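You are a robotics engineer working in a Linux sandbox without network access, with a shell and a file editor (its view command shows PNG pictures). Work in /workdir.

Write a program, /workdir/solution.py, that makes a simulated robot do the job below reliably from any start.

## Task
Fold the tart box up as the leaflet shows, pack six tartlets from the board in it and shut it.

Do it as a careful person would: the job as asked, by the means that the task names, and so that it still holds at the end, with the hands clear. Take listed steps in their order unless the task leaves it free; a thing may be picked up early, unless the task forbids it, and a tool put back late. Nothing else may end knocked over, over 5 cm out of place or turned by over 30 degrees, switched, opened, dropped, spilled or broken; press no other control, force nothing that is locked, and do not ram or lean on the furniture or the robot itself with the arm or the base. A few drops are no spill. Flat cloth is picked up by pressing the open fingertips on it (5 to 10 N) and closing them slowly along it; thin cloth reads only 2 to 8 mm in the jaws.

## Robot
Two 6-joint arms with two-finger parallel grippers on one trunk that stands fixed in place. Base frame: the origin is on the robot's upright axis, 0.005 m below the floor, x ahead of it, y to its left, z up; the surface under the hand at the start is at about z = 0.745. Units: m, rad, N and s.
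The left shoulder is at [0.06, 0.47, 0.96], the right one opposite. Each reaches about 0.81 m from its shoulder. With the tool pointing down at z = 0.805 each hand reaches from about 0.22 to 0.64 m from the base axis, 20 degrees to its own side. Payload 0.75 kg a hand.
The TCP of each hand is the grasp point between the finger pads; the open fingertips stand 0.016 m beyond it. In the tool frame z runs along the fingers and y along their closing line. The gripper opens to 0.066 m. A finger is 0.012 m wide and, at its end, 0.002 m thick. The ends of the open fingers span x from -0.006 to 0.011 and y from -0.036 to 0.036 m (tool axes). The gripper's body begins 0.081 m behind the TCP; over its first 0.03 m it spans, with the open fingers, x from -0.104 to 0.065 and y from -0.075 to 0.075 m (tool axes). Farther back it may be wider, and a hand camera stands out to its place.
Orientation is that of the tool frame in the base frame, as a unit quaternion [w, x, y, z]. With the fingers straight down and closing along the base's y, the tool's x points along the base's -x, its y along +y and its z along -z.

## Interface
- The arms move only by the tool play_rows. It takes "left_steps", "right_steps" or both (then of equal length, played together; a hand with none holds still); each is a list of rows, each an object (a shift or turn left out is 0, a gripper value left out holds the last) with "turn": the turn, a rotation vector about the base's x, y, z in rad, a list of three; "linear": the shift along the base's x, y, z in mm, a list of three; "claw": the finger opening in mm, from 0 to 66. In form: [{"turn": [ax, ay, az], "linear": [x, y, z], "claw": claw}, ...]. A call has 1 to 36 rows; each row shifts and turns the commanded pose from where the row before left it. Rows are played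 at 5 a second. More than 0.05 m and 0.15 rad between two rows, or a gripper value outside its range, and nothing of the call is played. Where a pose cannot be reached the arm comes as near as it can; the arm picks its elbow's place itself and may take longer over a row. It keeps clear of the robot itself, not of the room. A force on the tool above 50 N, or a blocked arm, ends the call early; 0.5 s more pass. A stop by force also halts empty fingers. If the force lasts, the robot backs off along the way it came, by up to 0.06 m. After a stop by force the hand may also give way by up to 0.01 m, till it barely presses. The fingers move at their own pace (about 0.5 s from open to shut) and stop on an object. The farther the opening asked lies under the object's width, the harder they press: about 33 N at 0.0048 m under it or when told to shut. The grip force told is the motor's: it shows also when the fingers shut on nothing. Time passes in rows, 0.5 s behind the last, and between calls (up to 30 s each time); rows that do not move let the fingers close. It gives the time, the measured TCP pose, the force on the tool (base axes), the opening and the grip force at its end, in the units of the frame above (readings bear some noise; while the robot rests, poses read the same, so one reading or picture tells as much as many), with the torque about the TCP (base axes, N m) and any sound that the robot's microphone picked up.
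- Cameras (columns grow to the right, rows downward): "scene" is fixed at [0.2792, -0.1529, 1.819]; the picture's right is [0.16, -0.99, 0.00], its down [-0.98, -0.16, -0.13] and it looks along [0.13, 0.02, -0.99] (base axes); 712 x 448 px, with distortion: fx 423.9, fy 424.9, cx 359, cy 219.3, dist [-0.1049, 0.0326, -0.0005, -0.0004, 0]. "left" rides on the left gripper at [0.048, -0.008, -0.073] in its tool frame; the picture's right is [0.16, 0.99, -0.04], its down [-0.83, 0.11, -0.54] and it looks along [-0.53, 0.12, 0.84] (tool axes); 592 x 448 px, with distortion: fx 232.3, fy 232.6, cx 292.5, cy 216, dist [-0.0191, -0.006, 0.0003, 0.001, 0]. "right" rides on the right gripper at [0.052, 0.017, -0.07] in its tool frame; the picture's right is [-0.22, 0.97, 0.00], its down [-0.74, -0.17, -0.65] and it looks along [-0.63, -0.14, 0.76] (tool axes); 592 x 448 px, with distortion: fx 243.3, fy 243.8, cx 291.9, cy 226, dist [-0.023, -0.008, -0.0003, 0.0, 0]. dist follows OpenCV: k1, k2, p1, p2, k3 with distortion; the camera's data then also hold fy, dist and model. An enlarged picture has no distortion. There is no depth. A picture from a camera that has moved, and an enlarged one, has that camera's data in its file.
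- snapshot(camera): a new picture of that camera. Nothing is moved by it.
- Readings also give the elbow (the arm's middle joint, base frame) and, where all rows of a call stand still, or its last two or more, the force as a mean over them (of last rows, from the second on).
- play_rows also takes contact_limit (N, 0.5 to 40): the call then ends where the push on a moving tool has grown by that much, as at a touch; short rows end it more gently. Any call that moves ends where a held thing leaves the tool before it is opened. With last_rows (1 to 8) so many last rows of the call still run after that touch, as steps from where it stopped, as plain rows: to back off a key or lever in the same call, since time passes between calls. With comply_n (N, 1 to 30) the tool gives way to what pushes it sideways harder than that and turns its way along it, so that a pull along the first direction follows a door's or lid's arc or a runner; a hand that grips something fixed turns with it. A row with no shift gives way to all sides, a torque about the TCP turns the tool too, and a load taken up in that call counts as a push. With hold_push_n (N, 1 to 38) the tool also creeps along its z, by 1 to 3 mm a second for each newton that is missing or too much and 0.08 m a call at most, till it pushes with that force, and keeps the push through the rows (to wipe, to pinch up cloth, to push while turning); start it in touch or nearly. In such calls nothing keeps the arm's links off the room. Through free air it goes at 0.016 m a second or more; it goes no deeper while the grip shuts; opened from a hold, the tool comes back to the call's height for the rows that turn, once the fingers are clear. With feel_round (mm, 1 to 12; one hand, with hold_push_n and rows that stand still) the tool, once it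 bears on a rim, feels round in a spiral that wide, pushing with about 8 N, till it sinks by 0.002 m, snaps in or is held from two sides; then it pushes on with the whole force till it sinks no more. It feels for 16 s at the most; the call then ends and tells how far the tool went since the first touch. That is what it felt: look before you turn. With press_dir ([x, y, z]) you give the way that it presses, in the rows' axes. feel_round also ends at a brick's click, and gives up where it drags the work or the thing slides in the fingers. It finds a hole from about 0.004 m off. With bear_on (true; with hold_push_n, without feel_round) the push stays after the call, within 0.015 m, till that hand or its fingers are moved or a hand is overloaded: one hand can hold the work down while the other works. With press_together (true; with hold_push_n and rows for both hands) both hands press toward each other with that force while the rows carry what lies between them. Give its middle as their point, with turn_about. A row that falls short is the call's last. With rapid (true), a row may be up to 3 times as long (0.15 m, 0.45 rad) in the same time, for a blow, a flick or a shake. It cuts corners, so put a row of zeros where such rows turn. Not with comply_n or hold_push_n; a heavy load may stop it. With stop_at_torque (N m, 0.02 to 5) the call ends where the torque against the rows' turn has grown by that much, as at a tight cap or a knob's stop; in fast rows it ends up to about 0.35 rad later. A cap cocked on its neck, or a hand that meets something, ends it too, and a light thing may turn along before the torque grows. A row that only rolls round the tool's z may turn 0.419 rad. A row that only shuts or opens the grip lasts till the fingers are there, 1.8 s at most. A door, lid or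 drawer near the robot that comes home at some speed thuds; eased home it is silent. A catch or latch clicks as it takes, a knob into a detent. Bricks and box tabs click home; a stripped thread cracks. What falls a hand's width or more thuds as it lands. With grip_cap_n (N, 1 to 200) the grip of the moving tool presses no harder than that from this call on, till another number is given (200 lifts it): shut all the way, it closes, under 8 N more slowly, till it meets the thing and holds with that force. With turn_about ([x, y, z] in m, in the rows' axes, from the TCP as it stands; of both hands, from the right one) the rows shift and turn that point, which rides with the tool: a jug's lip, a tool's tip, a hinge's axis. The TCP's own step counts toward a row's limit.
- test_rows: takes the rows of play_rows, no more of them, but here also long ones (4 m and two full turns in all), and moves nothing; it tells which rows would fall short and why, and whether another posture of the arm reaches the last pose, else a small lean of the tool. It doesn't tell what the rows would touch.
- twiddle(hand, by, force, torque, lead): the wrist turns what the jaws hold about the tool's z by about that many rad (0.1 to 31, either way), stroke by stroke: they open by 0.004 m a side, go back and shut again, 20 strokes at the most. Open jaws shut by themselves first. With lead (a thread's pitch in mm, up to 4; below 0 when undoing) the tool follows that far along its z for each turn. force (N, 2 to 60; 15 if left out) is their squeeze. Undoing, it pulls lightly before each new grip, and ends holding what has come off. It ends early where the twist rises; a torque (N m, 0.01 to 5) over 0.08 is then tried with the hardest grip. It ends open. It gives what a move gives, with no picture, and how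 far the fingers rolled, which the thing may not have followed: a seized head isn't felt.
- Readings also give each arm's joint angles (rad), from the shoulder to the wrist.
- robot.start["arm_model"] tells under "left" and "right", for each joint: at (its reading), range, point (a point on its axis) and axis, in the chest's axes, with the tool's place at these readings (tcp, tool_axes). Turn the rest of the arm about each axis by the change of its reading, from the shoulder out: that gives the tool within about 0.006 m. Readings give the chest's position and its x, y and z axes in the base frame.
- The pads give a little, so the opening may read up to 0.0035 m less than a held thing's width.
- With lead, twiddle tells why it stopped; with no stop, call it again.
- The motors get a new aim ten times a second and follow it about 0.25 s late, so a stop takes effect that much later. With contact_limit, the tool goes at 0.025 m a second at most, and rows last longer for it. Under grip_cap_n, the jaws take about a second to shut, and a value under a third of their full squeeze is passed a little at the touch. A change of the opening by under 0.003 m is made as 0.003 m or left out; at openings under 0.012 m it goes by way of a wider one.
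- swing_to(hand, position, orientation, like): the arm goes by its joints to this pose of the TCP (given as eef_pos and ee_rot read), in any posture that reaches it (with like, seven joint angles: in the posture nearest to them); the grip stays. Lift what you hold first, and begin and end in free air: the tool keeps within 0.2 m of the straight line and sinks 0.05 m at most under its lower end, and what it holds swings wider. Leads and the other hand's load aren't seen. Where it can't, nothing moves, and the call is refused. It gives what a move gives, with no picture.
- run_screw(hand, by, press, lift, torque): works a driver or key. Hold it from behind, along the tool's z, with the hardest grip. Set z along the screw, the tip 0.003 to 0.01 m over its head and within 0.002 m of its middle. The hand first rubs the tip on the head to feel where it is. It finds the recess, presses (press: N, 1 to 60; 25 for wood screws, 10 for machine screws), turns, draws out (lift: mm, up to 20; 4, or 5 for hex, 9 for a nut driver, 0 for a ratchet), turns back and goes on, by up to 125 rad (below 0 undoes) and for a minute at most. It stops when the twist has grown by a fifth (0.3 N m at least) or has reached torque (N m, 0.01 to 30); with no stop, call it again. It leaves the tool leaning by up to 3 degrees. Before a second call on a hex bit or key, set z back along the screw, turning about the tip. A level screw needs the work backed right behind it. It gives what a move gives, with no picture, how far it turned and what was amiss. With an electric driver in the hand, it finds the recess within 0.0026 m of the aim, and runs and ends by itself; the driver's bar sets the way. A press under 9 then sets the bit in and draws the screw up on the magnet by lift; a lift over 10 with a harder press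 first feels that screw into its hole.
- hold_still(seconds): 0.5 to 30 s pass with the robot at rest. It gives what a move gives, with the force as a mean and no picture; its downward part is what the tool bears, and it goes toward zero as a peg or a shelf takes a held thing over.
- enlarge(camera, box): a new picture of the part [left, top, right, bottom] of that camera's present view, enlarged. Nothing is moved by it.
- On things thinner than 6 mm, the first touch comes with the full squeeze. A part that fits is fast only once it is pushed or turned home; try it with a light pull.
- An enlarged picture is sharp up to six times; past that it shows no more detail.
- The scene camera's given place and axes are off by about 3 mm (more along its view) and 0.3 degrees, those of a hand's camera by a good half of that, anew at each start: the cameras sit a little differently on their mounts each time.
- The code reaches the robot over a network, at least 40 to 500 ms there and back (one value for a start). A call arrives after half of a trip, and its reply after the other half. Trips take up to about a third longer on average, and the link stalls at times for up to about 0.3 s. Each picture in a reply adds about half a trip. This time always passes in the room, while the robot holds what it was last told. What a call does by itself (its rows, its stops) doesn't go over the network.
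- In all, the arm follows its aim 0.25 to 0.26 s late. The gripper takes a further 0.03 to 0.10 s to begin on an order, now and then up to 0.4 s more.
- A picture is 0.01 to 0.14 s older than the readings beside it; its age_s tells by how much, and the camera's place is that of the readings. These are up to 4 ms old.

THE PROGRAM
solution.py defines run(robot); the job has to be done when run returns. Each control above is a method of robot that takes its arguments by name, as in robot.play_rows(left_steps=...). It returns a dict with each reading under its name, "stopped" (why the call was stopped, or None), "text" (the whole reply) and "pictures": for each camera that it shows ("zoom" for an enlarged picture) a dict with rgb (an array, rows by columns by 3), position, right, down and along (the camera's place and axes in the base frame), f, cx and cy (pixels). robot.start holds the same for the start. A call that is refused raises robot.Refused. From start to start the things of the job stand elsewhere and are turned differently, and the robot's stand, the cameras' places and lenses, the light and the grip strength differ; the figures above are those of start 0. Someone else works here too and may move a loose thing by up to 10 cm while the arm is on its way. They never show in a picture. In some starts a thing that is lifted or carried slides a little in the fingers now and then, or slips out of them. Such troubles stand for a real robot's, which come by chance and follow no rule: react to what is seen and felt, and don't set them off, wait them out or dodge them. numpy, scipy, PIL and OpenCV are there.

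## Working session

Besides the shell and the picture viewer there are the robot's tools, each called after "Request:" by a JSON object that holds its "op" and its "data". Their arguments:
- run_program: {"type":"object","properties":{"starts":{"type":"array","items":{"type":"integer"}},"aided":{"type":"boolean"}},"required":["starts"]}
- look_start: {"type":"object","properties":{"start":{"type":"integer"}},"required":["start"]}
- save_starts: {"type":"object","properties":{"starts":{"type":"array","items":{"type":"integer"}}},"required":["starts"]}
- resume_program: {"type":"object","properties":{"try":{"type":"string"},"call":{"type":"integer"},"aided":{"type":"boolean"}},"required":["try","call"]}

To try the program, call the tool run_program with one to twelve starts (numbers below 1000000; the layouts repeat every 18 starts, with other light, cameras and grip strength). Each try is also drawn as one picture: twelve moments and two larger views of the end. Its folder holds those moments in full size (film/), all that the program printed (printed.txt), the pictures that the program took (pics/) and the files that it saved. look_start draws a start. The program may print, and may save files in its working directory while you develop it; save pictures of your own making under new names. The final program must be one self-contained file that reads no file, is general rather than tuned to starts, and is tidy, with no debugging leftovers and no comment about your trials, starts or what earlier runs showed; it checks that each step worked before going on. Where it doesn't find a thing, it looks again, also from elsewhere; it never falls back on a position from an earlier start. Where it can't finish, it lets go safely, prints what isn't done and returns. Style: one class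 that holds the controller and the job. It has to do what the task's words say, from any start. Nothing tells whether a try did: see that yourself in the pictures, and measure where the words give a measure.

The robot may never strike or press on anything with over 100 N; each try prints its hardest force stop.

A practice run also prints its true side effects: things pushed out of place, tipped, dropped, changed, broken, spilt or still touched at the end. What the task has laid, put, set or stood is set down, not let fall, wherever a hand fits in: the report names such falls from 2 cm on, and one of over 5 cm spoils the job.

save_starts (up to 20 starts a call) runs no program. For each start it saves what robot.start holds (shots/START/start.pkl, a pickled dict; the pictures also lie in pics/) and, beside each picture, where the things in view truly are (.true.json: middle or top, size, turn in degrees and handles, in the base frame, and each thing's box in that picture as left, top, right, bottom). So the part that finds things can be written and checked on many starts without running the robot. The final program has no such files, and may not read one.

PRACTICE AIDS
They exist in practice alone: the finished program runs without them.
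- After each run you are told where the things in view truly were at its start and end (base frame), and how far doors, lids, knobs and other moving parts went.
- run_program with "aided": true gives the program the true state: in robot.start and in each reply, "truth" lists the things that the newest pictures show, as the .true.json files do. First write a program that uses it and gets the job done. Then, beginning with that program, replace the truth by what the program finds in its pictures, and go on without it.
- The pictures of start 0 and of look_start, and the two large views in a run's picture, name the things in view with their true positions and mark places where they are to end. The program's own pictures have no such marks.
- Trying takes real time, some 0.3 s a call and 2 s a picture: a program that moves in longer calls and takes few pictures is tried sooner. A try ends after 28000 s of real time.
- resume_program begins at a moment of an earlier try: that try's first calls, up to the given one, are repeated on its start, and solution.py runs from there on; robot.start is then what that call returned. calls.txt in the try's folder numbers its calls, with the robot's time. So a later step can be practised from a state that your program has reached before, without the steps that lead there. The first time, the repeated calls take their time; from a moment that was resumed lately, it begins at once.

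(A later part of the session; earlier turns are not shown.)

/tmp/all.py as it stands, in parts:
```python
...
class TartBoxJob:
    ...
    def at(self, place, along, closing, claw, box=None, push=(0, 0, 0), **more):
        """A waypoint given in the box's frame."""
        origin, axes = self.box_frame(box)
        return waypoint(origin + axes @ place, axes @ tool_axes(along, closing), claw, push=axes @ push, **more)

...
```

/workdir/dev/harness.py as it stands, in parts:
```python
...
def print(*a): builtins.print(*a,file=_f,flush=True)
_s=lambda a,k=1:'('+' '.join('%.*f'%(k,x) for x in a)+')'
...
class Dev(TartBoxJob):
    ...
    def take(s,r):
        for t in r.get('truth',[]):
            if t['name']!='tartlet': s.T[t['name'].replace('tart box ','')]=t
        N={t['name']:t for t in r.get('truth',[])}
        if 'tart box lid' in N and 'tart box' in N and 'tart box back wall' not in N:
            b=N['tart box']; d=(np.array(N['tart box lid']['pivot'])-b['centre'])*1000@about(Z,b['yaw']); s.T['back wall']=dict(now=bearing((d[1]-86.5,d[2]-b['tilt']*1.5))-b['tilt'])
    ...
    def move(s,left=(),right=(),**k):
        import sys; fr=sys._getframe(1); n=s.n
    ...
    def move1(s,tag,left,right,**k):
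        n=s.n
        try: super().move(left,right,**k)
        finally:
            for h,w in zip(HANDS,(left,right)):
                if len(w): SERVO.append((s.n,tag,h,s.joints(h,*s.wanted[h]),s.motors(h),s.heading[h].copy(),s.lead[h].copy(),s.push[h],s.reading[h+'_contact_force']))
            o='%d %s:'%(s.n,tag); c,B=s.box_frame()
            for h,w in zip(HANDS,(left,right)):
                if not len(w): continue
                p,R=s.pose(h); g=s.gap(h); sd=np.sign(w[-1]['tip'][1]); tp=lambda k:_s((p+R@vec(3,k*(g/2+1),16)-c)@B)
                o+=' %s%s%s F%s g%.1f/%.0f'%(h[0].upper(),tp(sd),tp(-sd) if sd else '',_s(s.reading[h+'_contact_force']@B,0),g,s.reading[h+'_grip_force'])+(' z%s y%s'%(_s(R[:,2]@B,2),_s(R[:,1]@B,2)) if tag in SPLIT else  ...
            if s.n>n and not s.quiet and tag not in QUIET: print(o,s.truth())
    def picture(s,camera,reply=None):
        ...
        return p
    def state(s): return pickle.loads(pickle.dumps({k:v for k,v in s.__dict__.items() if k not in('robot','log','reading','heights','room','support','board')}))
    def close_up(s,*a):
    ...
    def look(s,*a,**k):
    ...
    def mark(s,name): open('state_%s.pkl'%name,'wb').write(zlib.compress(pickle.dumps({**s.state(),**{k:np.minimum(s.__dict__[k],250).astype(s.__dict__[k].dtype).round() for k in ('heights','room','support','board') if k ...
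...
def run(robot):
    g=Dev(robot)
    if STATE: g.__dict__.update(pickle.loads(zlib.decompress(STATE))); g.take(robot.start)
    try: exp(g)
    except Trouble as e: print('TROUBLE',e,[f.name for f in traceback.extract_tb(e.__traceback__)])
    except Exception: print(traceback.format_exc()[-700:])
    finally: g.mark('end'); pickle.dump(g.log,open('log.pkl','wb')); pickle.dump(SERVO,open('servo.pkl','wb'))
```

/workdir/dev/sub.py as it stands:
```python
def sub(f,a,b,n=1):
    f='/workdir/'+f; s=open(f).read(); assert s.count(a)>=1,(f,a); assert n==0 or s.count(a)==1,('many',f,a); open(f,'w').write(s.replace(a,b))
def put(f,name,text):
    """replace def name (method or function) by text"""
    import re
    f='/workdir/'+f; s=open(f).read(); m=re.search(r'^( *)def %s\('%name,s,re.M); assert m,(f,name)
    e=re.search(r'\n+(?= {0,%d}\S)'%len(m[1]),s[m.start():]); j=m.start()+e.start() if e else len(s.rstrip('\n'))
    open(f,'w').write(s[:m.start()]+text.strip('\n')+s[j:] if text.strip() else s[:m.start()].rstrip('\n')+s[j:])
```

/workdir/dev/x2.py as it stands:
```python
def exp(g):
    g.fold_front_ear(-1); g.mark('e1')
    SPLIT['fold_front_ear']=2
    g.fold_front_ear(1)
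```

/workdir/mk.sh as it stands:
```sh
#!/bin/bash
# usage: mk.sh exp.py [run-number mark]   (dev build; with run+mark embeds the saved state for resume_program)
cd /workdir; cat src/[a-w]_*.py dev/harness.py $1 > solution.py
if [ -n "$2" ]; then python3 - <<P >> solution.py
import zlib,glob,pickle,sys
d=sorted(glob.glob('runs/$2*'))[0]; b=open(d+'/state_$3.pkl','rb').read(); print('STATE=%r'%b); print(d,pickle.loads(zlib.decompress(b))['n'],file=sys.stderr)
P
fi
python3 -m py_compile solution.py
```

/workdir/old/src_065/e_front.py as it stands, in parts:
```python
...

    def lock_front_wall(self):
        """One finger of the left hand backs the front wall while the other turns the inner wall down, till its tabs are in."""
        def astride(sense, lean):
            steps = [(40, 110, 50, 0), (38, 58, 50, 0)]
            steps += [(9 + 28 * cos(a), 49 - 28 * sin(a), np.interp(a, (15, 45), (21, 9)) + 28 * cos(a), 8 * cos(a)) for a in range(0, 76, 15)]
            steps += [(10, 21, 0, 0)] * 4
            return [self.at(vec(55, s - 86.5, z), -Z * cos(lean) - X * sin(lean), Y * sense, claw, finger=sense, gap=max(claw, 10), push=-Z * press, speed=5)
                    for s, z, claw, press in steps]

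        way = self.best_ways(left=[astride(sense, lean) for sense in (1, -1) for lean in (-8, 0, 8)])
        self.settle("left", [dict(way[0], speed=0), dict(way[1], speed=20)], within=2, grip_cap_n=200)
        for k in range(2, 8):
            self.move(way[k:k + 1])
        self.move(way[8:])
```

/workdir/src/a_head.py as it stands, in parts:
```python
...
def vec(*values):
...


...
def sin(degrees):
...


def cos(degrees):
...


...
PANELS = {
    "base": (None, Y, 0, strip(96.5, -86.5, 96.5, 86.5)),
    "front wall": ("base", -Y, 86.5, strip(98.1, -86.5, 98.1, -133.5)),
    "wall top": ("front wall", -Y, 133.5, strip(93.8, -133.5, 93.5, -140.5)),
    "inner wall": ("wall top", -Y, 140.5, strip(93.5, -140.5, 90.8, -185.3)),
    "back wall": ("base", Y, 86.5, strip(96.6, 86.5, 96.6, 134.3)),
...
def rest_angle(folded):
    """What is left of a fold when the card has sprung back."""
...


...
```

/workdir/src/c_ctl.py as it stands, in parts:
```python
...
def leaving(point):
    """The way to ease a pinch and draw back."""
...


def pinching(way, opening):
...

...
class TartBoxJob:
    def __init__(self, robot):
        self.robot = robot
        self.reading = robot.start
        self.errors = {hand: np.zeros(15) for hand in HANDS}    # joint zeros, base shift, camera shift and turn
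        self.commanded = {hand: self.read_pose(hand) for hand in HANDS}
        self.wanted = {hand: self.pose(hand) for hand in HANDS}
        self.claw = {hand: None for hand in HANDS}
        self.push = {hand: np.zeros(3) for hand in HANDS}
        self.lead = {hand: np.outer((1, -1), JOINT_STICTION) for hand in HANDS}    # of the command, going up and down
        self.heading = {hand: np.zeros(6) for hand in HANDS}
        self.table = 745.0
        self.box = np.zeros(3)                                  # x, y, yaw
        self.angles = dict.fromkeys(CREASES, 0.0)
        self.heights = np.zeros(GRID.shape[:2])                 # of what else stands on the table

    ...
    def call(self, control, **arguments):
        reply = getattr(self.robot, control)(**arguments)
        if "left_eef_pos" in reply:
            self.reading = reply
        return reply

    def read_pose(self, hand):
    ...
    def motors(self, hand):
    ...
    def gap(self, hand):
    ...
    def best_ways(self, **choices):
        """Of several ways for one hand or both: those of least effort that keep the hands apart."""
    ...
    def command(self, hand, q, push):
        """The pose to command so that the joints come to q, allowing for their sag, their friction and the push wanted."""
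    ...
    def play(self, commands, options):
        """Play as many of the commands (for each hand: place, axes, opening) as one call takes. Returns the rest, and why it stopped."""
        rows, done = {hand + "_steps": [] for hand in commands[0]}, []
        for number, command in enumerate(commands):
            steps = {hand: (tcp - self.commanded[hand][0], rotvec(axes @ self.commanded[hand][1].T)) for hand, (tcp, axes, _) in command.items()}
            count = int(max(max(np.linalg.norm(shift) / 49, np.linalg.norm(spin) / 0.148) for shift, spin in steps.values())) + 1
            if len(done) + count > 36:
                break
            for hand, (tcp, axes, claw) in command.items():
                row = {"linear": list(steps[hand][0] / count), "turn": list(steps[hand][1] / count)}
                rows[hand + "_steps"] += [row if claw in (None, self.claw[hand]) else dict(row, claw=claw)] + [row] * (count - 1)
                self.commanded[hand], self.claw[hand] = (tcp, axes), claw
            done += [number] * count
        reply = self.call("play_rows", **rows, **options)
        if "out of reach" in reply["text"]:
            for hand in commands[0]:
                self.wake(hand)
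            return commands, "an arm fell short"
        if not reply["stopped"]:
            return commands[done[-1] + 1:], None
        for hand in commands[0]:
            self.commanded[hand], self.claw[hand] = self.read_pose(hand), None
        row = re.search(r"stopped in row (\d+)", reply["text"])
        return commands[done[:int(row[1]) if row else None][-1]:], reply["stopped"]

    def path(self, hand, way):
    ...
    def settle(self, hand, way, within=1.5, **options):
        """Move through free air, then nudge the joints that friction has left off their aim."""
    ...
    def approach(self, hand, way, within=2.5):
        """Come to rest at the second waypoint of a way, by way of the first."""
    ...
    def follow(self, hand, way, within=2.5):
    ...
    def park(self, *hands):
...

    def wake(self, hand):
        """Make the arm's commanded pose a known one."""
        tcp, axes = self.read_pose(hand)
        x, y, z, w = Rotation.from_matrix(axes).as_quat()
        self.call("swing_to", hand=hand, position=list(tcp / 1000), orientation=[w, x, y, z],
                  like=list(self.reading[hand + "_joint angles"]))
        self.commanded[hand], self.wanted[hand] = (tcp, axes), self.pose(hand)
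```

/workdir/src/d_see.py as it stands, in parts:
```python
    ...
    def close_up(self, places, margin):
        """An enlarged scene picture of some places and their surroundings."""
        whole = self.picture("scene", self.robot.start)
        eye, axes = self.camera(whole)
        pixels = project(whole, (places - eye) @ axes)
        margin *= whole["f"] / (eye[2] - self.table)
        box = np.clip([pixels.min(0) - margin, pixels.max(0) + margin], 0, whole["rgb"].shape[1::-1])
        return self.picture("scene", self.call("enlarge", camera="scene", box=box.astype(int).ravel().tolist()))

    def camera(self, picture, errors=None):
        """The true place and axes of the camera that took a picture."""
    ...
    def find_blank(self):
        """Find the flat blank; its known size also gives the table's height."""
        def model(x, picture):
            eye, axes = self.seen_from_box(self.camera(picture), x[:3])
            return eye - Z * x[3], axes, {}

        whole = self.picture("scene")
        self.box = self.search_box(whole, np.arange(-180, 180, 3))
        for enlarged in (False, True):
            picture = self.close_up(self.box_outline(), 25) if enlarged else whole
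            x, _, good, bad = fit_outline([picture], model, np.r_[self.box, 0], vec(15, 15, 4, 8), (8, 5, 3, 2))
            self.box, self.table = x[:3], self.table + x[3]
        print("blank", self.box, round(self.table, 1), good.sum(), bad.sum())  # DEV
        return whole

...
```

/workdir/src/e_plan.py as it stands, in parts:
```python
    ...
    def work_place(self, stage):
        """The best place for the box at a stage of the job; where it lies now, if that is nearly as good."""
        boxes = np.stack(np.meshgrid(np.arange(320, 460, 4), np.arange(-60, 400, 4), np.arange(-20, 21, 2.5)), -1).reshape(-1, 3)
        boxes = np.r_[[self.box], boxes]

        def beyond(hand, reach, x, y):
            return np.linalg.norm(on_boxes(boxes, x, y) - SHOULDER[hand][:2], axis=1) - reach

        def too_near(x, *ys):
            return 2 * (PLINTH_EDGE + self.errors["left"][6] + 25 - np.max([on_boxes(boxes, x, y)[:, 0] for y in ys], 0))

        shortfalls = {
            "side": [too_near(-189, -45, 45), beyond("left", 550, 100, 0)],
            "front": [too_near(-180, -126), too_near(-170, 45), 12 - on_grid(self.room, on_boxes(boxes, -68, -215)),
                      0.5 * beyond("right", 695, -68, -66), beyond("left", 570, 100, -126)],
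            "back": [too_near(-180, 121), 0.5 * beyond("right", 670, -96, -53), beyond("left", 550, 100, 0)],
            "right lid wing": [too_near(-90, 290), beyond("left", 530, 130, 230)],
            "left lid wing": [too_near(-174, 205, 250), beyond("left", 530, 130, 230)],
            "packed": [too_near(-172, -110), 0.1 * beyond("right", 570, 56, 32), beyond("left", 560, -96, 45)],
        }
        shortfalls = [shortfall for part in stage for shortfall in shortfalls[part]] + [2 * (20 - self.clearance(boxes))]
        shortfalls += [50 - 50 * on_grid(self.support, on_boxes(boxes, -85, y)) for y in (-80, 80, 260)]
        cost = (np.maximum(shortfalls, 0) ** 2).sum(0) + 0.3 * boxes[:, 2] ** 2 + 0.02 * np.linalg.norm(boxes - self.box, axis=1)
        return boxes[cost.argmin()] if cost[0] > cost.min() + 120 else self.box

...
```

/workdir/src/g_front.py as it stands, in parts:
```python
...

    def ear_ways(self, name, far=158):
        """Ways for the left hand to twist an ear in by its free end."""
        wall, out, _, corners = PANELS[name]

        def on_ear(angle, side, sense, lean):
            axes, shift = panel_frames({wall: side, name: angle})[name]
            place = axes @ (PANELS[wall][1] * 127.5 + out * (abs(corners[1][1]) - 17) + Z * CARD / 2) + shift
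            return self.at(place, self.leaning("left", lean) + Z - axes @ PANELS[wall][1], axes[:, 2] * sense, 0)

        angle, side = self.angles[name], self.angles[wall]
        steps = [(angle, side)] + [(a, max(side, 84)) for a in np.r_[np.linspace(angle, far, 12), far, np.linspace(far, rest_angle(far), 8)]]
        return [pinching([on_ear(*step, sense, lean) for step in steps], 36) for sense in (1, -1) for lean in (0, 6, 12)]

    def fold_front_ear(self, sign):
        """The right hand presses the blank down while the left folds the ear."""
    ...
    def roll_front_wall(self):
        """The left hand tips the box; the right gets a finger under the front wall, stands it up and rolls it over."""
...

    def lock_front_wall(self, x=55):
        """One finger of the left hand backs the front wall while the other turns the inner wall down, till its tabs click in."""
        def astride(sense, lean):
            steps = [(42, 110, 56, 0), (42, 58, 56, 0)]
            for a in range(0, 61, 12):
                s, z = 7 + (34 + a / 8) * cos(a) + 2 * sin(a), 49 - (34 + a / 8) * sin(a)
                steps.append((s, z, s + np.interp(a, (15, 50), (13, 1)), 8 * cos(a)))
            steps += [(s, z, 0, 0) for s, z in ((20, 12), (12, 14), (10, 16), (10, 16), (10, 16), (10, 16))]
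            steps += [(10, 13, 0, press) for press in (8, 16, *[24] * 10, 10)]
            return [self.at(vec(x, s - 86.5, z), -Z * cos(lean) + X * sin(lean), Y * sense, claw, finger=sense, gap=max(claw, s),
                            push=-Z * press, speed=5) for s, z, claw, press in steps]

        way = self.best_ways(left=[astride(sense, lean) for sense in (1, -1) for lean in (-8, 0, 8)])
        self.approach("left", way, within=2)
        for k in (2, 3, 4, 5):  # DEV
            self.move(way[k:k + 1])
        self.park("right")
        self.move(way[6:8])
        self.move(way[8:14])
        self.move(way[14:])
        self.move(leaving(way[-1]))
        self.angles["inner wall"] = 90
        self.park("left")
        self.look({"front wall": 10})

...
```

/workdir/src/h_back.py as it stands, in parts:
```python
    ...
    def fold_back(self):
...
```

```bash
cd /workdir && python3 - <<'E'
exec(open('dev/sub.py').read())
sub('src/d_see.py','''        whole = self.picture("scene", self.robot.start)
        eye, axes = self.camera(whole)''','''        whole = self.overview
        eye, axes = self.camera(whole)''')
sub('src/d_see.py','''        whole = self.picture("scene")
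        self.box''','''        whole = self.overview = self.picture("scene")
        self.box''')
sub('dev/harness.py',"('robot','log','reading','heights'","('overview','robot','log','reading','heights'")
sub('dev/harness.py',"g.take(robot.start)\n    try","g.take(robot.start); g.overview=g.picture('scene')\n    try")
E
./mk.sh dev/x2.py 068_start1 sides
```

```text
runs/068_start1 99
```

Request:
{"op": "resume_program", "data": {"try": "068_start1", "call": 99, "aided": true}}

```text
start 1: the program ran to its end; ended at 320 s after 32 calls; force stops 0; side effects: none; picture: runs/071_start1/film.png
truly, at the start (base frame, m): tart box middle [0.391, 0.235, 0.742], turned 10.0 degrees; tartlet middle [0.488, -0.198, 0.763], turned -54.0 degrees; tart box inside top [0.391, 0.237, 0.743], turned 10.0 degrees; tartlet middle [0.394, -0.262, 0.763], turned 91.0 degrees; tartlet middle [0.463, -0.292, 0.763], turned -55.0 degrees; tartlet middle [0.383, -0.202, 0.763], turned 24.0 degrees; tartlet middle [0.312, -0.253, 0.763], turned -78.0 degrees; tartlet middle [0.317, -0.185, 0.763], turned 72.0 degrees; tart box inner wall middle [0.419, 0.074, 0.742], turned to 0.0 degrees (shut 90.0, open 0.0); tart box wall top middle [0.415, 0.1, 0.742], turned to -0.0 degrees (shut 90.0, open 0.0); tart box left front ear middle [0.292, 0.104, 0.742], turned to -0.0 degrees (shut 90.0, open 0.0); tart box front wall middle [0.41, 0.126, 0.742], turned to -0.0 degrees (shut 90.0, open 0.0); tart box left side middle [0.273, 0.215, 0.742], turned to 0.0 degrees (shut 90.0, open 0.0); tart box right front ear middle [0.529, 0.145, 0.742], turned to -0.0 degrees (shut 90.0, open 0.0); board middle [0.388, -0.228, 0.746], turned 83.0 degrees; tart box right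 side middle [0.51, 0.256, 0.742], turned to 0.0 degrees (shut 90.0, open 0.0)
truly, at the end (base frame, m): tart box middle [0.581, 0.229, 0.742], turned -98.0 degrees; tartlet middle [0.488, -0.198, 0.763], turned -54.0 degrees; tart box inside top [0.583, 0.229, 0.743], turned -98.0 degrees; tartlet middle [0.394, -0.262, 0.763], turned 91.0 degrees; tartlet middle [0.463, -0.292, 0.763], turned -55.0 degrees; tartlet middle [0.383, -0.202, 0.763], turned 24.0 degrees; tartlet middle [0.312, -0.253, 0.763], turned -78.0 degrees; tartlet middle [0.317, -0.185, 0.763], turned 72.0 degrees; board middle [0.388, -0.228, 0.746], turned 83.0 degrees
truly, parts that move: tart box inner wall turns from 90 (shut) to 0 (open) degrees: 0 at the start, 0 to 3.7 on the way, 0 at the end; tart box wall top turns from 90 (shut) to 0 (open) degrees: -0 at the start, -0.1 to 3.5 on the way, 0.2 at the end; tart box left front ear turns from 90 (shut) to 0 (open) degrees: -0 at the start, -1 to 138.2 on the way, 79.4 at the end; tart box front wall turns from 90 (shut) to 0 (open) degrees: -0 at the start, -9.2 to 1.5 on the way, 0.7 at the end; tart box left side turns from 90 (shut) to 0 (open) degrees: 0 at the start, 0 to 83.5 on the way, 73.2 at the end; tart box right front ear turns from 90 (shut) to 0 (open) degrees: -0 at the start, -2.5 to 94.1 on the way, 16.2 at the end; tart box right side turns from 90 (shut) to 0 (open) degrees: 0 at the start, 0 to 98.1 on the way, 74.6 at the end; tart box lid flap turns from 90 (shut) to 0 (open) degrees: 0 at the start, 0 to 0 on the way, 0 at the end
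```

```bash
cd /workdir && cut -c1-190 runs/071*/out.txt
```

```text
103 fold_front_ear: R(71.6 -170.5 3.7) F(-5 -6 20) g0.0/24 
106 fold_front_ear: L(-62.0 -80.8 81.9) F(-0 1 -4) g23.8/0 iw=1 lfe=80 fw=-1 ls=73
108 look (-2 -4 -1) lfe~77 306/31 
== mark e1 108 t=274
111 fold_front_ear: R(-70.2 -169.7 4.3) F(-2 -4 12) g0.0/23 z(0.14 0.32 -0.94) y(0.99 -0.04 0.13) iw=0 fw=0
112 fold_front_ear: R(-70.3 -169.6 4.1) F(-1 -3 21) g0.0/23 z(0.13 0.32 -0.94) y(0.99 -0.04 0.13) 
114 fold_front_ear: L(104.7 -125.9 29.9) F(3 -1 4) g1.9/30 z(-0.10 -0.12 -0.99) y(-0.99 -0.04 0.10) rfe=-2 rs=83
115 fold_front_ear: L(104.6 -125.9 30.0) F(2 -0 3) g1.9/30 z(-0.10 -0.12 -0.99) y(-0.99 -0.04 0.11) 
116 fold_front_ear: L(99.8 -126.1 30.6) F(8 -5 -2) g1.9/30 z(0.07 -0.11 -0.99) y(-1.00 -0.04 -0.06) rs=93
117 fold_front_ear: L(77.2 -121.4 30.2) F(8 -6 -4) g1.9/30 z(0.07 -0.11 -0.99) y(-0.89 0.45 -0.11) iw=1 fw=-2 rfe=27 rs=97
118 fold_front_ear: L(62.0 -108.7 34.0) F(8 -7 -4) g2.1/30 z(0.07 -0.11 -0.99) y(-0.55 0.82 -0.13) box=(2 -1 -0)tilt2 iw=4 wt=4 fw=-9 rfe=54 rs=98
119 fold_front_ear: L(56.8 -86.9 34.7) F(7 -7 -5) g2.5/30 z(0.07 -0.11 -0.99) y(-0.08 0.99 -0.12) box=0tilt2 iw=3 wt=2 fw=-7 rfe=85 rs=92
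120 fold_front_ear: L(55.1 -77.0 35.9) F(7 -11 -4) g6.8/30 z(0.07 -0.13 -0.99) y(0.40 0.91 -0.09) box=(-3 2 1)tilt2 rfe=94
121 fold_front_ear: L(62.7 -83.0 41.4) F(-4 -13 1) g14.4/30 z(0.08 -0.17 -0.98) y(0.75 0.66 -0.05) box=(12 2 -5)tilt3 iw=2 wt=1 fw=-8
122 fold_front_ear: L(87.8 -44.1 37.2) F(0 -1 2) g1.9/30 z(0.08 -0.12 -0.99) y(0.92 0.40 0.03) box=(191 15 -95)tilt3 iw=0 wt=0 lfe=79 fw=2 rfe=62 rs=89 rbe=1
123 fold_front_ear: L(76.9 -46.3 34.1) F(7 -4 -3) g1.9/30 z(0.07 -0.11 -0.99) y(0.85 0.53 0.00) box=(187 13 -96)tilt2 fw=1 rfe=52 rs=90
124 fold_front_ear: L(66.9 -55.6 34.9) F(8 -4 -4) g1.9/30 z(0.07 -0.10 -0.99) y(0.63 0.77 -0.04) box=(184 11 -96)tilt1 rfe=33
125 fold_front_ear: L(60.0 -67.0 36.3) F(-4 4 -2) g1.9/30 z(0.08 -0.11 -0.99) y(0.37 0.93 -0.08) box=(181 7 -96)tilt1 rfe=16 rs=93
126 fold_front_ear: L(57.7 -80.2 36.6) F(-4 4 1) g1.9/30 z(0.08 -0.11 -0.99) y(0.05 0.99 -0.11) box=(180 5 -95)tilt1 rfe=-2 rs=95
127 fold_front_ear: L(57.2 -80.4 36.6) F(-6 6 1) g8.0/0 z(0.07 -0.10 -0.99) y(0.05 0.99 -0.10) box=(180 5 -95) rfe=10 rs=83
128 fold_front_ear: L(57.5 -81.6 36.9) F(-3 3 2) g23.9/0 z(0.08 -0.11 -0.99) y(0.04 0.99 -0.11) rfe=16 rs=75
129 fold_front_ear: L(50.6 -75.1 78.0) F(2 -2 -4) g23.9/0 z(0.07 -0.10 -0.99) y(0.05 0.99 -0.10) 
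131 look (5 2 -0) rfe~16 1/335 box=(175 4 -95)
== mark end 131 t=319
```

```bash
cd /workdir
python3 - <<'E'
exec(open('dev/sub.py').read())
put('src/g_front.py','ear_ways','''
    def ear_ways(self, name, far=158):
        """Ways for the left hand to twist an ear in by its free end. Its side leans out, so that the ear clears the base."""
        wall, out, _, corners = PANELS[name]

        def on_ear(angle, sense):
            up = PANELS[wall][1]
            return self.astride(name, {wall: 82, name: angle}, (up * 127.5 + out * (abs(corners[1][1]) - 17))[:2], -up, sense)

        angles = np.r_[np.linspace(self.angles[name], far, 12), far, np.linspace(far, rest_angle(far), 8)]
        return [pinching([on_ear(angle, sense) for angle in angles], 40) for sense in (1, -1)]
''')
put('src/g_front.py','lock_front_wall','''
    def lock_front_wall(self):
        """One finger of the left hand backs the front wall while the other turns the inner wall down, till its tabs click in.

        First it nudges the far side upright, which lets that side's ear slip in under the wall's top.
        """
        def locking(sense, lean):
            def finger(x, s, z, claw, push=(0, 0, 0), speed=5):
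                return self.at(vec(x, s - 86.5, z), -Z * cos(lean) + X * sin(lean), Y * sense, claw, finger=sense, gap=max(claw, s),
                               push=vec(*push), speed=speed)

            way = [finger(122, 22, z, 56) for z in (95, 35)] + [finger(108, 22, 35, 56, -X * push, 2) for push in (0, 1, 2, 3, 4, 5, 6, 3)]
            way += [finger(*place, 56, speed=12) for place in ((118, 22, 38), (116, 25, 64), (55, 42, 64), (55, 42, 58))]
            for a in range(0, 61, 12):
                s, z = 7 + (34 + a / 8) * cos(a) + 2 * sin(a), 49 - (34 + a / 8) * sin(a)
                way.append(finger(55, s, z, s + np.interp(a, (15, 50), (13, 1)), -Z * 8 * cos(a)))
            way += [finger(55, s, z, 0) for s, z in ((20, 12), (12, 14), *[(10, 16)] * 4)]
            return way + [finger(55, 10, 13, 0, -Z * press) for press in (8, 16, *[24] * 10, 10)]

        way = self.best_ways(left=[locking(sense, lean) for sense in (1, -1) for lean in (-8, 0, 8)])
        self.approach("left", way)
        self.move(way[2:9])
        self.settle("left", way[9:14], within=2)
        self.move(way[14:18])
        self.park("right")
        self.move(way[18:])
        self.move(leaving(way[-1]))
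        self.angles["inner wall"] = 90
        self.park("left")
        self.look({"front wall": 10})
''')
sub('src/e_plan.py','too_near(-180, -126)','too_near(-184, -126)')
sub('src/e_plan.py','too_near(-180, 121)','too_near(-184, 121)')
E
cat > dev/x2.py <<'E'
def exp(g):
    g.fold_front_ear(1); g.roll_front_wall(); g.look(); g.mark('S1')
    SPLIT['lock_front_wall']=2
    g.lock_front_wall(); g.mark('front'); g.fold_back()
E
./mk.sh dev/x2.py 071_start1 e1
```

```text
runs/071_start1 108
```

Request:
{"op": "resume_program", "data": {"try": "071_start1", "call": 108, "aided": true}}

```text
start 1: the program ran to its end; ended at 664 s after 174 calls; force stops 0; side effects: none; picture: runs/072_start1/film.png
truly, at the start (base frame, m): tart box middle [0.391, 0.235, 0.742], turned 10.0 degrees; tartlet middle [0.488, -0.198, 0.763], turned -54.0 degrees; tart box inside top [0.391, 0.237, 0.743], turned 10.0 degrees; tartlet middle [0.394, -0.262, 0.763], turned 91.0 degrees; tartlet middle [0.463, -0.292, 0.763], turned -55.0 degrees; tartlet middle [0.383, -0.202, 0.763], turned 24.0 degrees; tartlet middle [0.312, -0.253, 0.763], turned -78.0 degrees; tartlet middle [0.317, -0.185, 0.763], turned 72.0 degrees; tart box inner wall middle [0.419, 0.074, 0.742], turned to 0.0 degrees (shut 90.0, open 0.0); tart box wall top middle [0.415, 0.1, 0.742], turned to -0.0 degrees (shut 90.0, open 0.0); tart box left front ear middle [0.292, 0.104, 0.742], turned to -0.0 degrees (shut 90.0, open 0.0); tart box front wall middle [0.41, 0.126, 0.742], turned to -0.0 degrees (shut 90.0, open 0.0); tart box left side middle [0.273, 0.215, 0.742], turned to 0.0 degrees (shut 90.0, open 0.0); tart box right front ear middle [0.529, 0.145, 0.742], turned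 to -0.0 degrees (shut 90.0, open 0.0); board middle [0.388, -0.228, 0.746], turned 83.0 degrees; tart box right side middle [0.51, 0.256, 0.742], turned to 0.0 degrees (shut 90.0, open 0.0)
truly, at the end (base frame, m): tart box middle [0.412, 0.181, 0.742], turned -2.0 degrees; tartlet middle [0.488, -0.198, 0.763], turned -54.0 degrees; tart box inside top [0.412, 0.183, 0.743], turned -2.0 degrees; tartlet middle [0.394, -0.262, 0.763], turned 91.0 degrees; tartlet middle [0.463, -0.292, 0.763], turned -55.0 degrees; tartlet middle [0.383, -0.202, 0.763], turned 24.0 degrees; tartlet middle [0.312, -0.253, 0.763], turned -78.0 degrees; tartlet middle [0.317, -0.185, 0.763], turned 72.0 degrees; tart box left lid wing middle [0.31, 0.403, 0.742], turned to 0.1 degrees (shut 90.0, open 0.0); tart box lid middle [0.42, 0.396, 0.742], turned to 0.0 degrees (shut 90.0, open 0.0); tart box left back ear middle [0.331, 0.272, 0.775], turned to 80.4 degrees (shut 90.0, open 0.0); tart box lid flap middle [0.423, 0.497, 0.742], turned to 0.1 degrees (shut 90.0, open 0.0); tart box back wall middle [0.416, 0.291, 0.742], turned to -0.0 degrees (shut 90.0, open 0.0); tart box right lid wing middle [0.511, 0.396, 0.76], turned to 92.8 degrees (shut 90.0, open 0.0); tart box right back ear middle [0.493, 0.268, 0.771], turned to 76.3 degrees (shut 90.0, open 0.0); tart box left side middle [0.305, 0.185, 0.763], turned to 62.6 degrees (shut 90.0, open 0.0)
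truly, parts that move: tart box inner wall turns from 90 (shut) to 0 (open) degrees: 0 at the start, -1 to 97 on the way, 46.7 at the end; tart box wall top turns from 90 (shut) to 0 (open) degrees: -0 at the start, -1.4 to 97.1 on the way, 53.9 at the end; tart box left front ear turns from 90 (shut) to 0 (open) degrees: -0 at the start, -1 to 138.2 on the way, 80.4 at the end; tart box front wall turns from 90 (shut) to 0 (open) degrees: -0 at the start, -4.6 to 91.3 on the way, 39 at the end; tart box left side turns from 90 (shut) to 0 (open) degrees: 0 at the start, 0 to 91.8 on the way, 62.6 at the end; tart box right front ear turns from 90 (shut) to 0 (open) degrees: -0 at the start, -1.1 to 148.8 on the way, 81.1 at the end; tart box right side turns from 90 (shut) to 0 (open) degrees: 0 at the start, 0 to 91.7 on the way, 74.9 at the end; tart box lid flap turns from 90 (shut) to 0 (open) degrees: 0 at the start, 0 to 0.1 on the way, 0.1 at the end
```

```bash
cd /workdir && sed 's/ z(.*) y([^)]*)//' runs/072*/out.txt | cut -c1-170
```

```text
111 fold_front_ear: R(-73.0 -168.8 4.1) F(-0 -1 23) g0.0/23 iw=0 fw=0
114 fold_front_ear: L(65.0 -81.4 80.2) F(-1 -0 -4) g23.8/0 box=(-2 2 1) wt=1 fw=-1 rfe=81 rs=75
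116 look (-4 -3 1) rfe~83 304/47 box=0
118 roll_front_wall: L(-88.7 43.1 61.6) F(-4 2 1) g1.9/30 box=(1 -3 -1)tilt8 fw=0 ls=89 rs=74
122 roll_front_wall: R(-62.7 -179.2 7.7)(-63.2 -154.2 24.8) F(-3 -11 4) g28.3/1 box=(4 3 -0)tilt6 iw=-1 wt=-1 fw=-5 ls=92 bw=-2
123 roll_front_wall: L(-96.6 48.4 27.5) F(3 -0 22) g1.9/30 box=(-1 4 -0) iw=3 wt=3 fw=6 ls=90 bw=0
124 roll_front_wall: R(-65.6 -137.6 66.7)(-67.1 -116.5 88.1) F(1 0 -4) g28.1/1 iw=7 wt=8 lfe=85 fw=45 ls=88
125 roll_front_wall: R(-68.6 -86.0 84.3)(-71.7 -71.0 110.0) F(-2 -7 4) g27.9/0 box=(-2 4 -0) iw=6 wt=7 lfe=89 fw=84 ls=89 rfe=87
126 roll_front_wall: R(-70.3 -75.4 78.7)(-73.2 -60.3 104.3) F(-3 -10 4) g27.9/1 iw=7 wt=9 lfe=90 fw=91 rfe=92
127 roll_front_wall: R(-69.2 -69.3 70.5)(-72.1 -54.4 95.9) F(-4 -10 9) g27.6/0 iw=11 wt=23 lfe=107 rfe=97
128 roll_front_wall: R(-69.3 -63.0 65.6)(-72.1 -49.0 90.1) F(-1 -5 12) g26.4/0 wt=42 lfe=105 rfe=104
129 roll_front_wall: R(-69.6 -63.1 52.5)(-72.3 -49.1 76.6) F(-0 -2 12) g26.0/0 wt=79 lfe=89 fw=87 rfe=112
130 roll_front_wall: R(-69.7 -63.8 49.1)(-72.2 -50.2 72.6) F(-0 -1 16) g25.3/0 iw=6 wt=92 lfe=90 fw=86
131 roll_front_wall: L(-95.4 45.6 76.0) F(-0 1 -4) g23.8/0 iw=4 wt=94 lfe=89
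132 look (-2 4 0)  230/65 box=0
== mark S1 132 t=342
135 lock_front_wall: L(107.5 -65.9 33.2)(107.4 -123.8 33.0) F(7 -5 -3) g55.9/0 iw=3 wt=96 ls=90 rs=92
136 lock_front_wall: L(107.2 -66.1 33.3)(107.1 -124.0 33.0) F(6 -1 -2) g55.9/0 rfe=90
137 lock_front_wall: L(106.0 -65.5 33.4)(106.0 -123.2 33.2) F(5 1 -3) g55.7/0 
138 lock_front_wall: L(106.1 -65.4 33.5)(106.0 -123.3 33.1) F(10 -4 -3) g55.9/0 
139 lock_front_wall: L(117.5 -66.0 36.2)(117.3 -123.9 36.1) F(-11 6 1) g55.9/0 iw=2 rfe=89 rs=90
140 lock_front_wall: L(56.9 -45.5 63.1)(57.1 -103.4 62.9) F(8 -6 -2) g55.9/0 
141 lock_front_wall: L(56.0 -45.9 58.3)(56.2 -103.8 58.1) F(1 -0 2) g55.9/0 
142 lock_front_wall: L(53.5 -44.5 46.6)(53.6 -102.5 46.3) F(-1 -1 21) g56.0/1 iw=4 wt=97 fw=85
  !! ['stopped in row 4 (left hand): the held thing left the tool; the commanded pose is now the measured one']
144 lock_front_wall: L(52.4 -43.7 18.5)(52.3 -90.9 18.1) F(2 -1 -0) g45.2/1 box=(-2 -1 1) iw=35 wt=96 lfe=90 fw=88 rfe=90
  !! ['stopped in row 4 (left hand): the held thing left the tool; the commanded pose is now the measured one']
147 lock_front_wall: L(59.3 -58.8 18.0)(59.5 -90.3 18.3) F(-5 4 2) g29.5/3 box=(6 1 -0) iw=52 wt=97
148 lock_front_wall: L(61.1 -73.0 23.8)(61.2 -94.9 24.1) F(-4 3 3) g19.9/28 box=(8 -5 -1)tilt2 iw=66 wt=94 fw=89
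149 lock_front_wall: L(62.0 -75.0 27.0)(62.2 -95.8 27.3) F(-5 3 -1) g18.8/24 box=(10 -7 -1)tilt3 iw=72 wt=90
150 lock_front_wall: L(62.1 -75.6 27.6)(62.2 -96.0 27.9) F(-5 3 0) g18.4/23 iw=75 wt=88
151 lock_front_wall: L(60.5 -75.6 18.5)(60.6 -96.2 18.7) F(5 -3 16) g18.6/24 box=(8 -5 -1) iw=76 wt=87 ls=89 rs=89
152 lock_front_wall: L(60.5 -75.8 18.3)(60.6 -96.2 18.5) F(1 -1 22) g18.4/24 iw=77
153 lock_front_wall: L(60.5 -75.9 18.3)(60.6 -96.3 18.5) F(2 -1 23) g18.4/23 wt=86
154 lock_front_wall: L(60.5 -76.0 18.3)(60.6 -96.2 18.5) F(1 -1 22) g18.2/23 iw=78
155 lock_front_wall: L(60.5 -76.1 18.3)(60.6 -96.3 18.5) F(1 -1 23) g18.2/23 
156 lock_front_wall: L(60.5 -76.1 18.3)(60.6 -96.2 18.5) F(1 -1 22) g18.1/22 iw=79 wt=85
157 lock_front_wall: L(60.4 -76.1 18.7)(60.5 -96.0 18.9) F(-2 1 9) g17.9/22 iw=80
158 lock_front_wall: L(59.8 -78.3 19.0)(59.9 -94.4 19.3) F(-4 1 1) g14.1/28 box=(8 -4 -1) iw=97 wt=73 fw=90 ls=88 rs=88
159 lock_front_wall: L(60.2 -72.5 19.0)(60.3 -99.2 19.3) F(-4 5 -0) g24.7/2 box=(9 -7 -1) iw=80 wt=76 lfe=89 fw=88 rfe=89
160 lock_front_wall: L(66.9 -72.8 64.7)(66.9 -99.5 64.9) F(0 -1 -4) g24.7/2 box=(15 -11 -0)tilt7 iw=78
162 look (19 -17 1) fw~74 207/165 box=(2 19 0)
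== mark front 162 t=399
goal ('back',) [408. 204.   0.] [52.]
168 look (-5 -7 -0)  345/25 box=(2 1 0) iw=48 wt=56 fw=49 rfe=81 rs=76
174 look (1 0 0)  222/43 box=(2 1 -0) iw=49 wt=55 lfe=82 fw=50 ls=76 rfe=82
180 fold_back_ears: L(-66.7 75.0 93.6) F(-1 0 -4) g23.8/0 box=(-1 -5 -1) iw=50 wt=57 lfe=80 fw=37 ls=75 rfe=74 lbe=81
186 fold_back_ears: L(77.3 83.0 91.2) F(1 -1 -4) g23.8/0 box=(20 -9 6) iw=47 wt=54 fw=39 ls=63 rs=75 rbe=77
189 look (20 -10 6) lbe~86 rbe~82 318/49 box=0 ls=62 rbe=76
== mark be 189 t=480
192 look (-0 0 -0) rlw~0 470/97 
206 look (-27 1 1) rlw~28 447/92 rlw=26 lbe=80
218 look (-7 1 1) rlw~71 433/94 rlw=66
224 bend: L(44.8 227.0 4.4)(59.4 226.7 7.5) F(-4 1 23) g12.9/1 box=(-4 2 1) rlw=172
225 bend: L(44.9 226.2 3.7)(98.6 224.8 18.9) F(-5 0 23) g53.8/0 rlw=93
226 bend: L(44.7 226.2 3.7)(109.0 224.8 22.2) F(-6 0 25) g65.0/0 
goal ('left lid wing',) [396. 184.   0.] [80.]
234 look (6 2 -0)  282/79 box=0 rfe=81
237 look (0 0 -0) llw~1 453/147 ls=63
249 look (4 -2 -1) llw~1 454/134 
261 look (3 -4 -1) llw~1 450/148 llw=1
273 look (5 -1 -0) llw~1 452/142 llw=0
TROUBLE the left lid wing won't come up ['run', 'exp', 'fold_back', 'fold_wing', 'raise_flap']
== mark end 282 t=664
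```

```bash
cd /workdir && python3 - <<'E'
exec(open('dev/sub.py').read())
put('src/c_ctl.py','wake','''
    def wake(self, hand):
        """Make the arm's commanded pose a known one, which holds it where it is."""
        self.heading[hand], self.claw[hand] = np.zeros(6), None
        tcp, axes = self.commanded[hand] = self.command(hand, self.motors(hand), np.zeros(3))
        x, y, z, w = Rotation.from_matrix(axes).as_quat()
        try:
            self.call("swing_to", hand=hand, position=list(tcp / 1000), orientation=[w, x, y, z], like=list(self.reading[hand + "_joint angles"]))
        except self.robot.Refused as e:
            print("REFUSED", e)  # DEV
            self.commanded[hand] = self.read_pose(hand)
''')
sub('src/c_ctl.py','''        if "out of reach" in reply["text"]:
            for hand in commands[0]:
                self.wake(hand)
            return commands, "an arm fell short"
        if not reply["stopped"]:
            return commands[done[-1] + 1:], None
        for hand in commands[0]:
            self.commanded[hand], self.claw[hand] = self.read_pose(hand), None
        row = re.search(r"stopped in row (\\d+)", reply["text"])
        return commands[done[:int(row[1]) if row else None][-1]:], reply["stopped"]
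''','''        why = "an arm fell short" if "out of reach" in reply["text"] else reply["stopped"]
        if not why:
            return commands[done[-1] + 1:], None
        for hand in commands[0]:
            self.wake(hand)
        row = re.search(r"stopped in row (\\d+)", reply["text"])
        return commands[done[:int(row[1]) if row else None][-1]:], why
''')
sub('src/c_ctl.py','''            self.reading = reply
''','''            self.reading = reply
            self.clicks += "".join(re.findall("heard.*", reply["text"])).count("click")
''')
sub('src/c_ctl.py','''        self.table = 745.0
''','''        self.clicks = 0
        self.table = 745.0
''')
E
cat > dev/x2.py <<'E'
def exp(g):
    SPLIT['lock_front_wall']=2
    g.lock_front_wall(); g.mark('front')
    if g.clicks==2: g.fold_back()
E
./mk.sh dev/x2.py 072_start1 S1
```

```text
runs/072_start1 132
```

Request:
{"op": "resume_program", "data": {"try": "072_start1", "call": 132, "aided": true}}

```text
start 1: the program ran to its end; ended at 395 s after 29 calls; force stops 0; side effects: none; picture: runs/073_start1/film.png
truly, at the start (base frame, m): tart box middle [0.391, 0.235, 0.742], turned 10.0 degrees; tartlet middle [0.488, -0.198, 0.763], turned -54.0 degrees; tart box inside top [0.391, 0.237, 0.743], turned 10.0 degrees; tartlet middle [0.394, -0.262, 0.763], turned 91.0 degrees; tartlet middle [0.463, -0.292, 0.763], turned -55.0 degrees; tartlet middle [0.383, -0.202, 0.763], turned 24.0 degrees; tartlet middle [0.312, -0.253, 0.763], turned -78.0 degrees; tartlet middle [0.317, -0.185, 0.763], turned 72.0 degrees; tart box inner wall middle [0.419, 0.074, 0.742], turned to 0.0 degrees (shut 90.0, open 0.0); tart box wall top middle [0.415, 0.1, 0.742], turned to -0.0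 degrees (shut 90.0, open 0.0); tart box left front ear middle [0.292, 0.104, 0.742], turned to -0.0 degrees (shut 90.0, open 0.0); tart box front wall middle [0.41, 0.126, 0.742], turned to -0.0 degrees (shut 90.0, open 0.0); tart box left side middle [0.273, 0.215, 0.742], turned to 0.0 degrees (shut 90.0, open 0.0); tart box right front ear middle [0.529, 0.145, 0.742], turned to -0.0 degrees (shut 90.0, open 0.0); board middle [0.388, -0.228, 0.746], turned 83.0 degrees; tart box right side middle [0.51, 0.256, 0.742], turned to 0.0 degrees (shut 90.0, open 0.0)
truly, at the end (base frame, m): tart box middle [0.402, 0.263, 0.742], turned 0.0 degrees; tartlet middle [0.488, -0.198, 0.763], turned -54.0 degrees; tart box inside top [0.402, 0.264, 0.743], turned 0.0 degrees; tartlet middle [0.394, -0.262, 0.763], turned 91.0 degrees; tartlet middle [0.463, -0.292, 0.763], turned -55.0 degrees; tartlet middle [0.383, -0.202, 0.763], turned 24.0 degrees; tartlet middle [0.312, -0.253, 0.763], turned -78.0 degrees; tartlet middle [0.317, -0.185, 0.763], turned 72.0 degrees; tart box lid flap middle [0.404, 0.578, 0.742], turned to 0.0 degrees (shut 90.0, open 0.0); tart box left lid wing middle [0.293, 0.482, 0.742], turned to 0.3 degrees (shut 90.0, open 0.0); tart box lid middle [0.403, 0.478, 0.742], turned to -0.0 degrees (shut 90.0, open 0.0); tart box left back ear middle [0.298, 0.373, 0.764], turned to -1.1 degrees (shut 90.0, open 0.0); board middle [0.388, -0.228, 0.746], turned 83.0 degrees; tart box right lid wing middle [0.513, 0.48, 0.742], turned to 0.3 degrees (shut 90.0, open 0.0); tart box back wall middle [0.402, 0.373, 0.742], turned to 0.0 degrees (shut 90.0, open 0.0)
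truly, parts that move: tart box inner wall turns from 90 (shut) to 0 (open) degrees: 0 at the start, -1 to 33.2 on the way, 10 at the end; tart box wall top turns from 90 (shut) to 0 (open) degrees: -0 at the start, -1.4 to 96.8 on the way, 33.9 at the end; tart box left front ear turns from 90 (shut) to 0 (open) degrees: -0 at the start, -0 to 107.2 on the way, 80 at the end; tart box front wall turns from 90 (shut) to 0 (open) degrees: -0 at the start, -4.6 to 91.3 on the way, 49.9 at the end; tart box left side turns from 90 (shut) to 0 (open) degrees: 0 at the start, 0 to 91.8 on the way, 71.7 at the end; tart box right front ear turns from 90 (shut) to 0 (open) degrees: -0 at the start, -1.1 to 148.8 on the way, 75.8 at the end; tart box right side turns from 90 (shut) to 0 (open) degrees: 0 at the start, 0 to 91.7 on the way, 65.9 at the end; tart box lid flap turns from 90 (shut) to 0 (open) degrees: 0 at the start, 0 to 0 on the way, 0 at the end
```

```bash
cd /workdir && cat > o.sh <<'E'
#!/bin/bash
# o.sh run [tail-lines]
for d in /workdir/runs/$1*; do echo "# $d"; sed 's/ z([^)]*) y([^)]*)//; s/; the commanded pose is now the measured one//' $d/out.txt | tail -n ${2:-200} | cut -c1-${3:-190}; done
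E
chmod +x o.sh; ./o.sh 073
```

```text
# /workdir/runs/073_start1
136 lock_front_wall: L(107.8 -65.8 31.6)(107.6 -123.7 31.5) F(11 -6 -3) g55.9/0 iw=3 wt=96 ls=90 rs=92
137 lock_front_wall: L(107.4 -66.0 31.6)(107.3 -123.9 31.5) F(14 -7 -3) g55.9/0 rfe=90
138 lock_front_wall: L(107.3 -65.8 31.9)(107.1 -123.5 31.8) F(12 -5 -4) g55.7/0 
139 lock_front_wall: L(107.2 -65.7 31.8)(106.9 -123.6 31.7) F(11 -3 -4) g55.9/0 
140 lock_front_wall: L(118.0 -65.9 37.9)(117.9 -123.8 37.9) F(-11 7 2) g55.9/0 iw=2 rfe=89 rs=90
141 lock_front_wall: L(56.6 -45.0 62.3)(56.6 -102.9 62.2) F(7 -5 -2) g55.9/0 
142 lock_front_wall: L(55.5 -44.9 58.0)(55.6 -102.8 58.0) F(1 -1 3) g55.9/0 
143 lock_front_wall: L(53.7 -43.9 46.4)(53.8 -101.9 46.2) F(-2 1 20) g56.0/0 iw=4 wt=97
144 lock_front_wall: L(52.8 -44.1 20.0)(52.6 -92.5 19.5) F(0 -2 3) g46.4/2 iw=33 lfe=90 fw=88 rfe=90
146 lock_front_wall: L(54.9 -54.5 8.5)(55.0 -87.3 8.4) F(-5 5 4) g30.8/0 box=(-9 29 6) iw=20 wt=57 lfe=80 fw=45 ls=75 rfe=77 rs=75
147 lock_front_wall: L(57.0 -76.4 14.9)(57.1 -83.5 14.9) F(-6 5 2) g5.1/30 box=(5 10 -2) iw=2 wt=18 lfe=88 fw=84 ls=73 rfe=87 rs=70
148 lock_front_wall: L(56.1 -78.1 15.6)(56.1 -85.2 15.6) F(-1 1 -1) g5.1/30 box=(3 8 -2)
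149 lock_front_wall: L(56.1 -78.1 15.6)(56.1 -85.2 15.6) F(-2 3 -1) g5.1/30 
150 lock_front_wall: L(56.2 -78.4 14.2)(56.3 -85.5 14.2) F(-1 1 22) g5.1/30 lfe=87
151 lock_front_wall: L(56.2 -78.4 13.9)(56.3 -85.7 13.9) F(-4 3 28) g5.3/29 iw=3
152 lock_front_wall: L(56.1 -78.4 13.8)(56.2 -85.7 13.8) F(-3 2 28) g5.3/30 
153 lock_front_wall: L(56.1 -78.4 13.7)(56.2 -85.7 13.7) F(-3 2 28) g5.3/30 
154 lock_front_wall: L(56.1 -78.3 13.5)(56.2 -85.6 13.5) F(-3 3 28) g5.3/30 
155 lock_front_wall: L(56.1 -78.3 13.5)(56.2 -85.6 13.5) F(-3 2 28) g5.3/29 rs=71
156 lock_front_wall: L(56.0 -78.1 13.8)(56.0 -85.4 13.8) F(-4 4 19) g5.3/30 
157 lock_front_wall: L(57.5 -77.0 14.2)(57.6 -91.9 14.3) F(-0 1 1) g12.9/2 box=(4 12 -1) iw=10 wt=33 lfe=82 fw=69 rfe=80 rs=68
158 lock_front_wall: L(56.2 -70.9 14.3)(56.2 -97.4 14.4) F(-6 5 2) g24.5/0 box=(3 20 -0) lfe=80 fw=52 ls=72 rfe=78 rs=66
159 lock_front_wall: L(61.1 -69.2 55.9)(61.0 -95.7 55.8) F(-1 -0 -4) g24.5/0 box=(3 24 1) wt=34 fw=50 rfe=76
161 look (5 27 1) fw~49 345/60 box=0
== mark front 161 t=395
== mark end 161 t=395
```

```bash
cd /workdir && python3 - <<'E'
exec(open('dev/sub.py').read())
sub('dev/harness.py',"                if not len(w): continue\n","                if not len(w):\n                    if tag in SPLIT and s.push[h].any(): o+=' %sF%s'%(h[0],_s(s.reading[h+'_contact_force']@B,0))\n                    continue\n")
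put('src/g_front.py','lock_front_wall','''
    def lock_front_wall(self):
        """One finger of the left hand backs the front wall while the other turns the inner wall down, till its tabs click in.

        First it nudges the far side upright, which lets that side's ear slip in under the wall's top.
        """
        nudge = [(122, 22, z, 54, 0) for z in (95, 35)] + [(108 - push / 3, 22, 35, 54, X * push) for push in range(6)]
        over = [(*place, 54, 0) for place in ((118, 22, 38), (116, 25, 64), (55, 37, 64), (55, 37, 58))]
        take = [(55, 37, z, 54, Z * 6) for z in (49, 42)]
        down = [(55, s, z, claw, Z * push) for s, z, claw, push in (
            (36, 34, 48, 5), (34, 28, 40, 3), (30, 25, 32, 2), (26, 23, 27, 2), (23, 18, 23.5, 2), (22, 12, 23.5, 3), (22, 10, 23.5, 3))]
        squeeze = [(55, s, z, 0, 0) for s, z in ((20, 11), (12, 14), *[(10, 16)] * 4)]
        home = [(55, 10, 13, 0, Z * push) for push in (8, 16, *[24] * 6, 10)]

        def way(steps, sense, lean):
            return [dict(self.at(vec(x, s - 86.5, z), -Z * cos(lean) + X * sin(lean), Y * sense, claw, finger=sense, gap=max(claw, s),
                                 push=np.zeros(3) - push, speed=12 if z > 55 else 5), hold=(sense, lean)) for x, s, z, claw, push in steps]

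        hold = self.best_ways(left=[way(nudge + over + take, sense, lean) for sense in (1, -1) for lean in (-8, 0, 8)])[0]["hold"]
        self.follow("left", way(nudge, *hold))
        self.settle("left", way(over, *hold), within=2)
        self.move(way(take, *hold))
        self.picture("scene")  # DEV
        self.park("right")
        self.move(way(down, *hold))
        for _ in range(4):
            self.move(way(squeeze, *hold))
            if self.gap("left") < 10.5:
                break
        self.move(way(home, *hold))
        self.move(leaving(way(home, *hold)[-1]))
        self.angles["inner wall"] = 90
        self.park("left")
        self.look({"front wall": 10})
''')
E
./mk.sh dev/x2.py 072_start1 S1
```

```text
runs/072_start1 132
```

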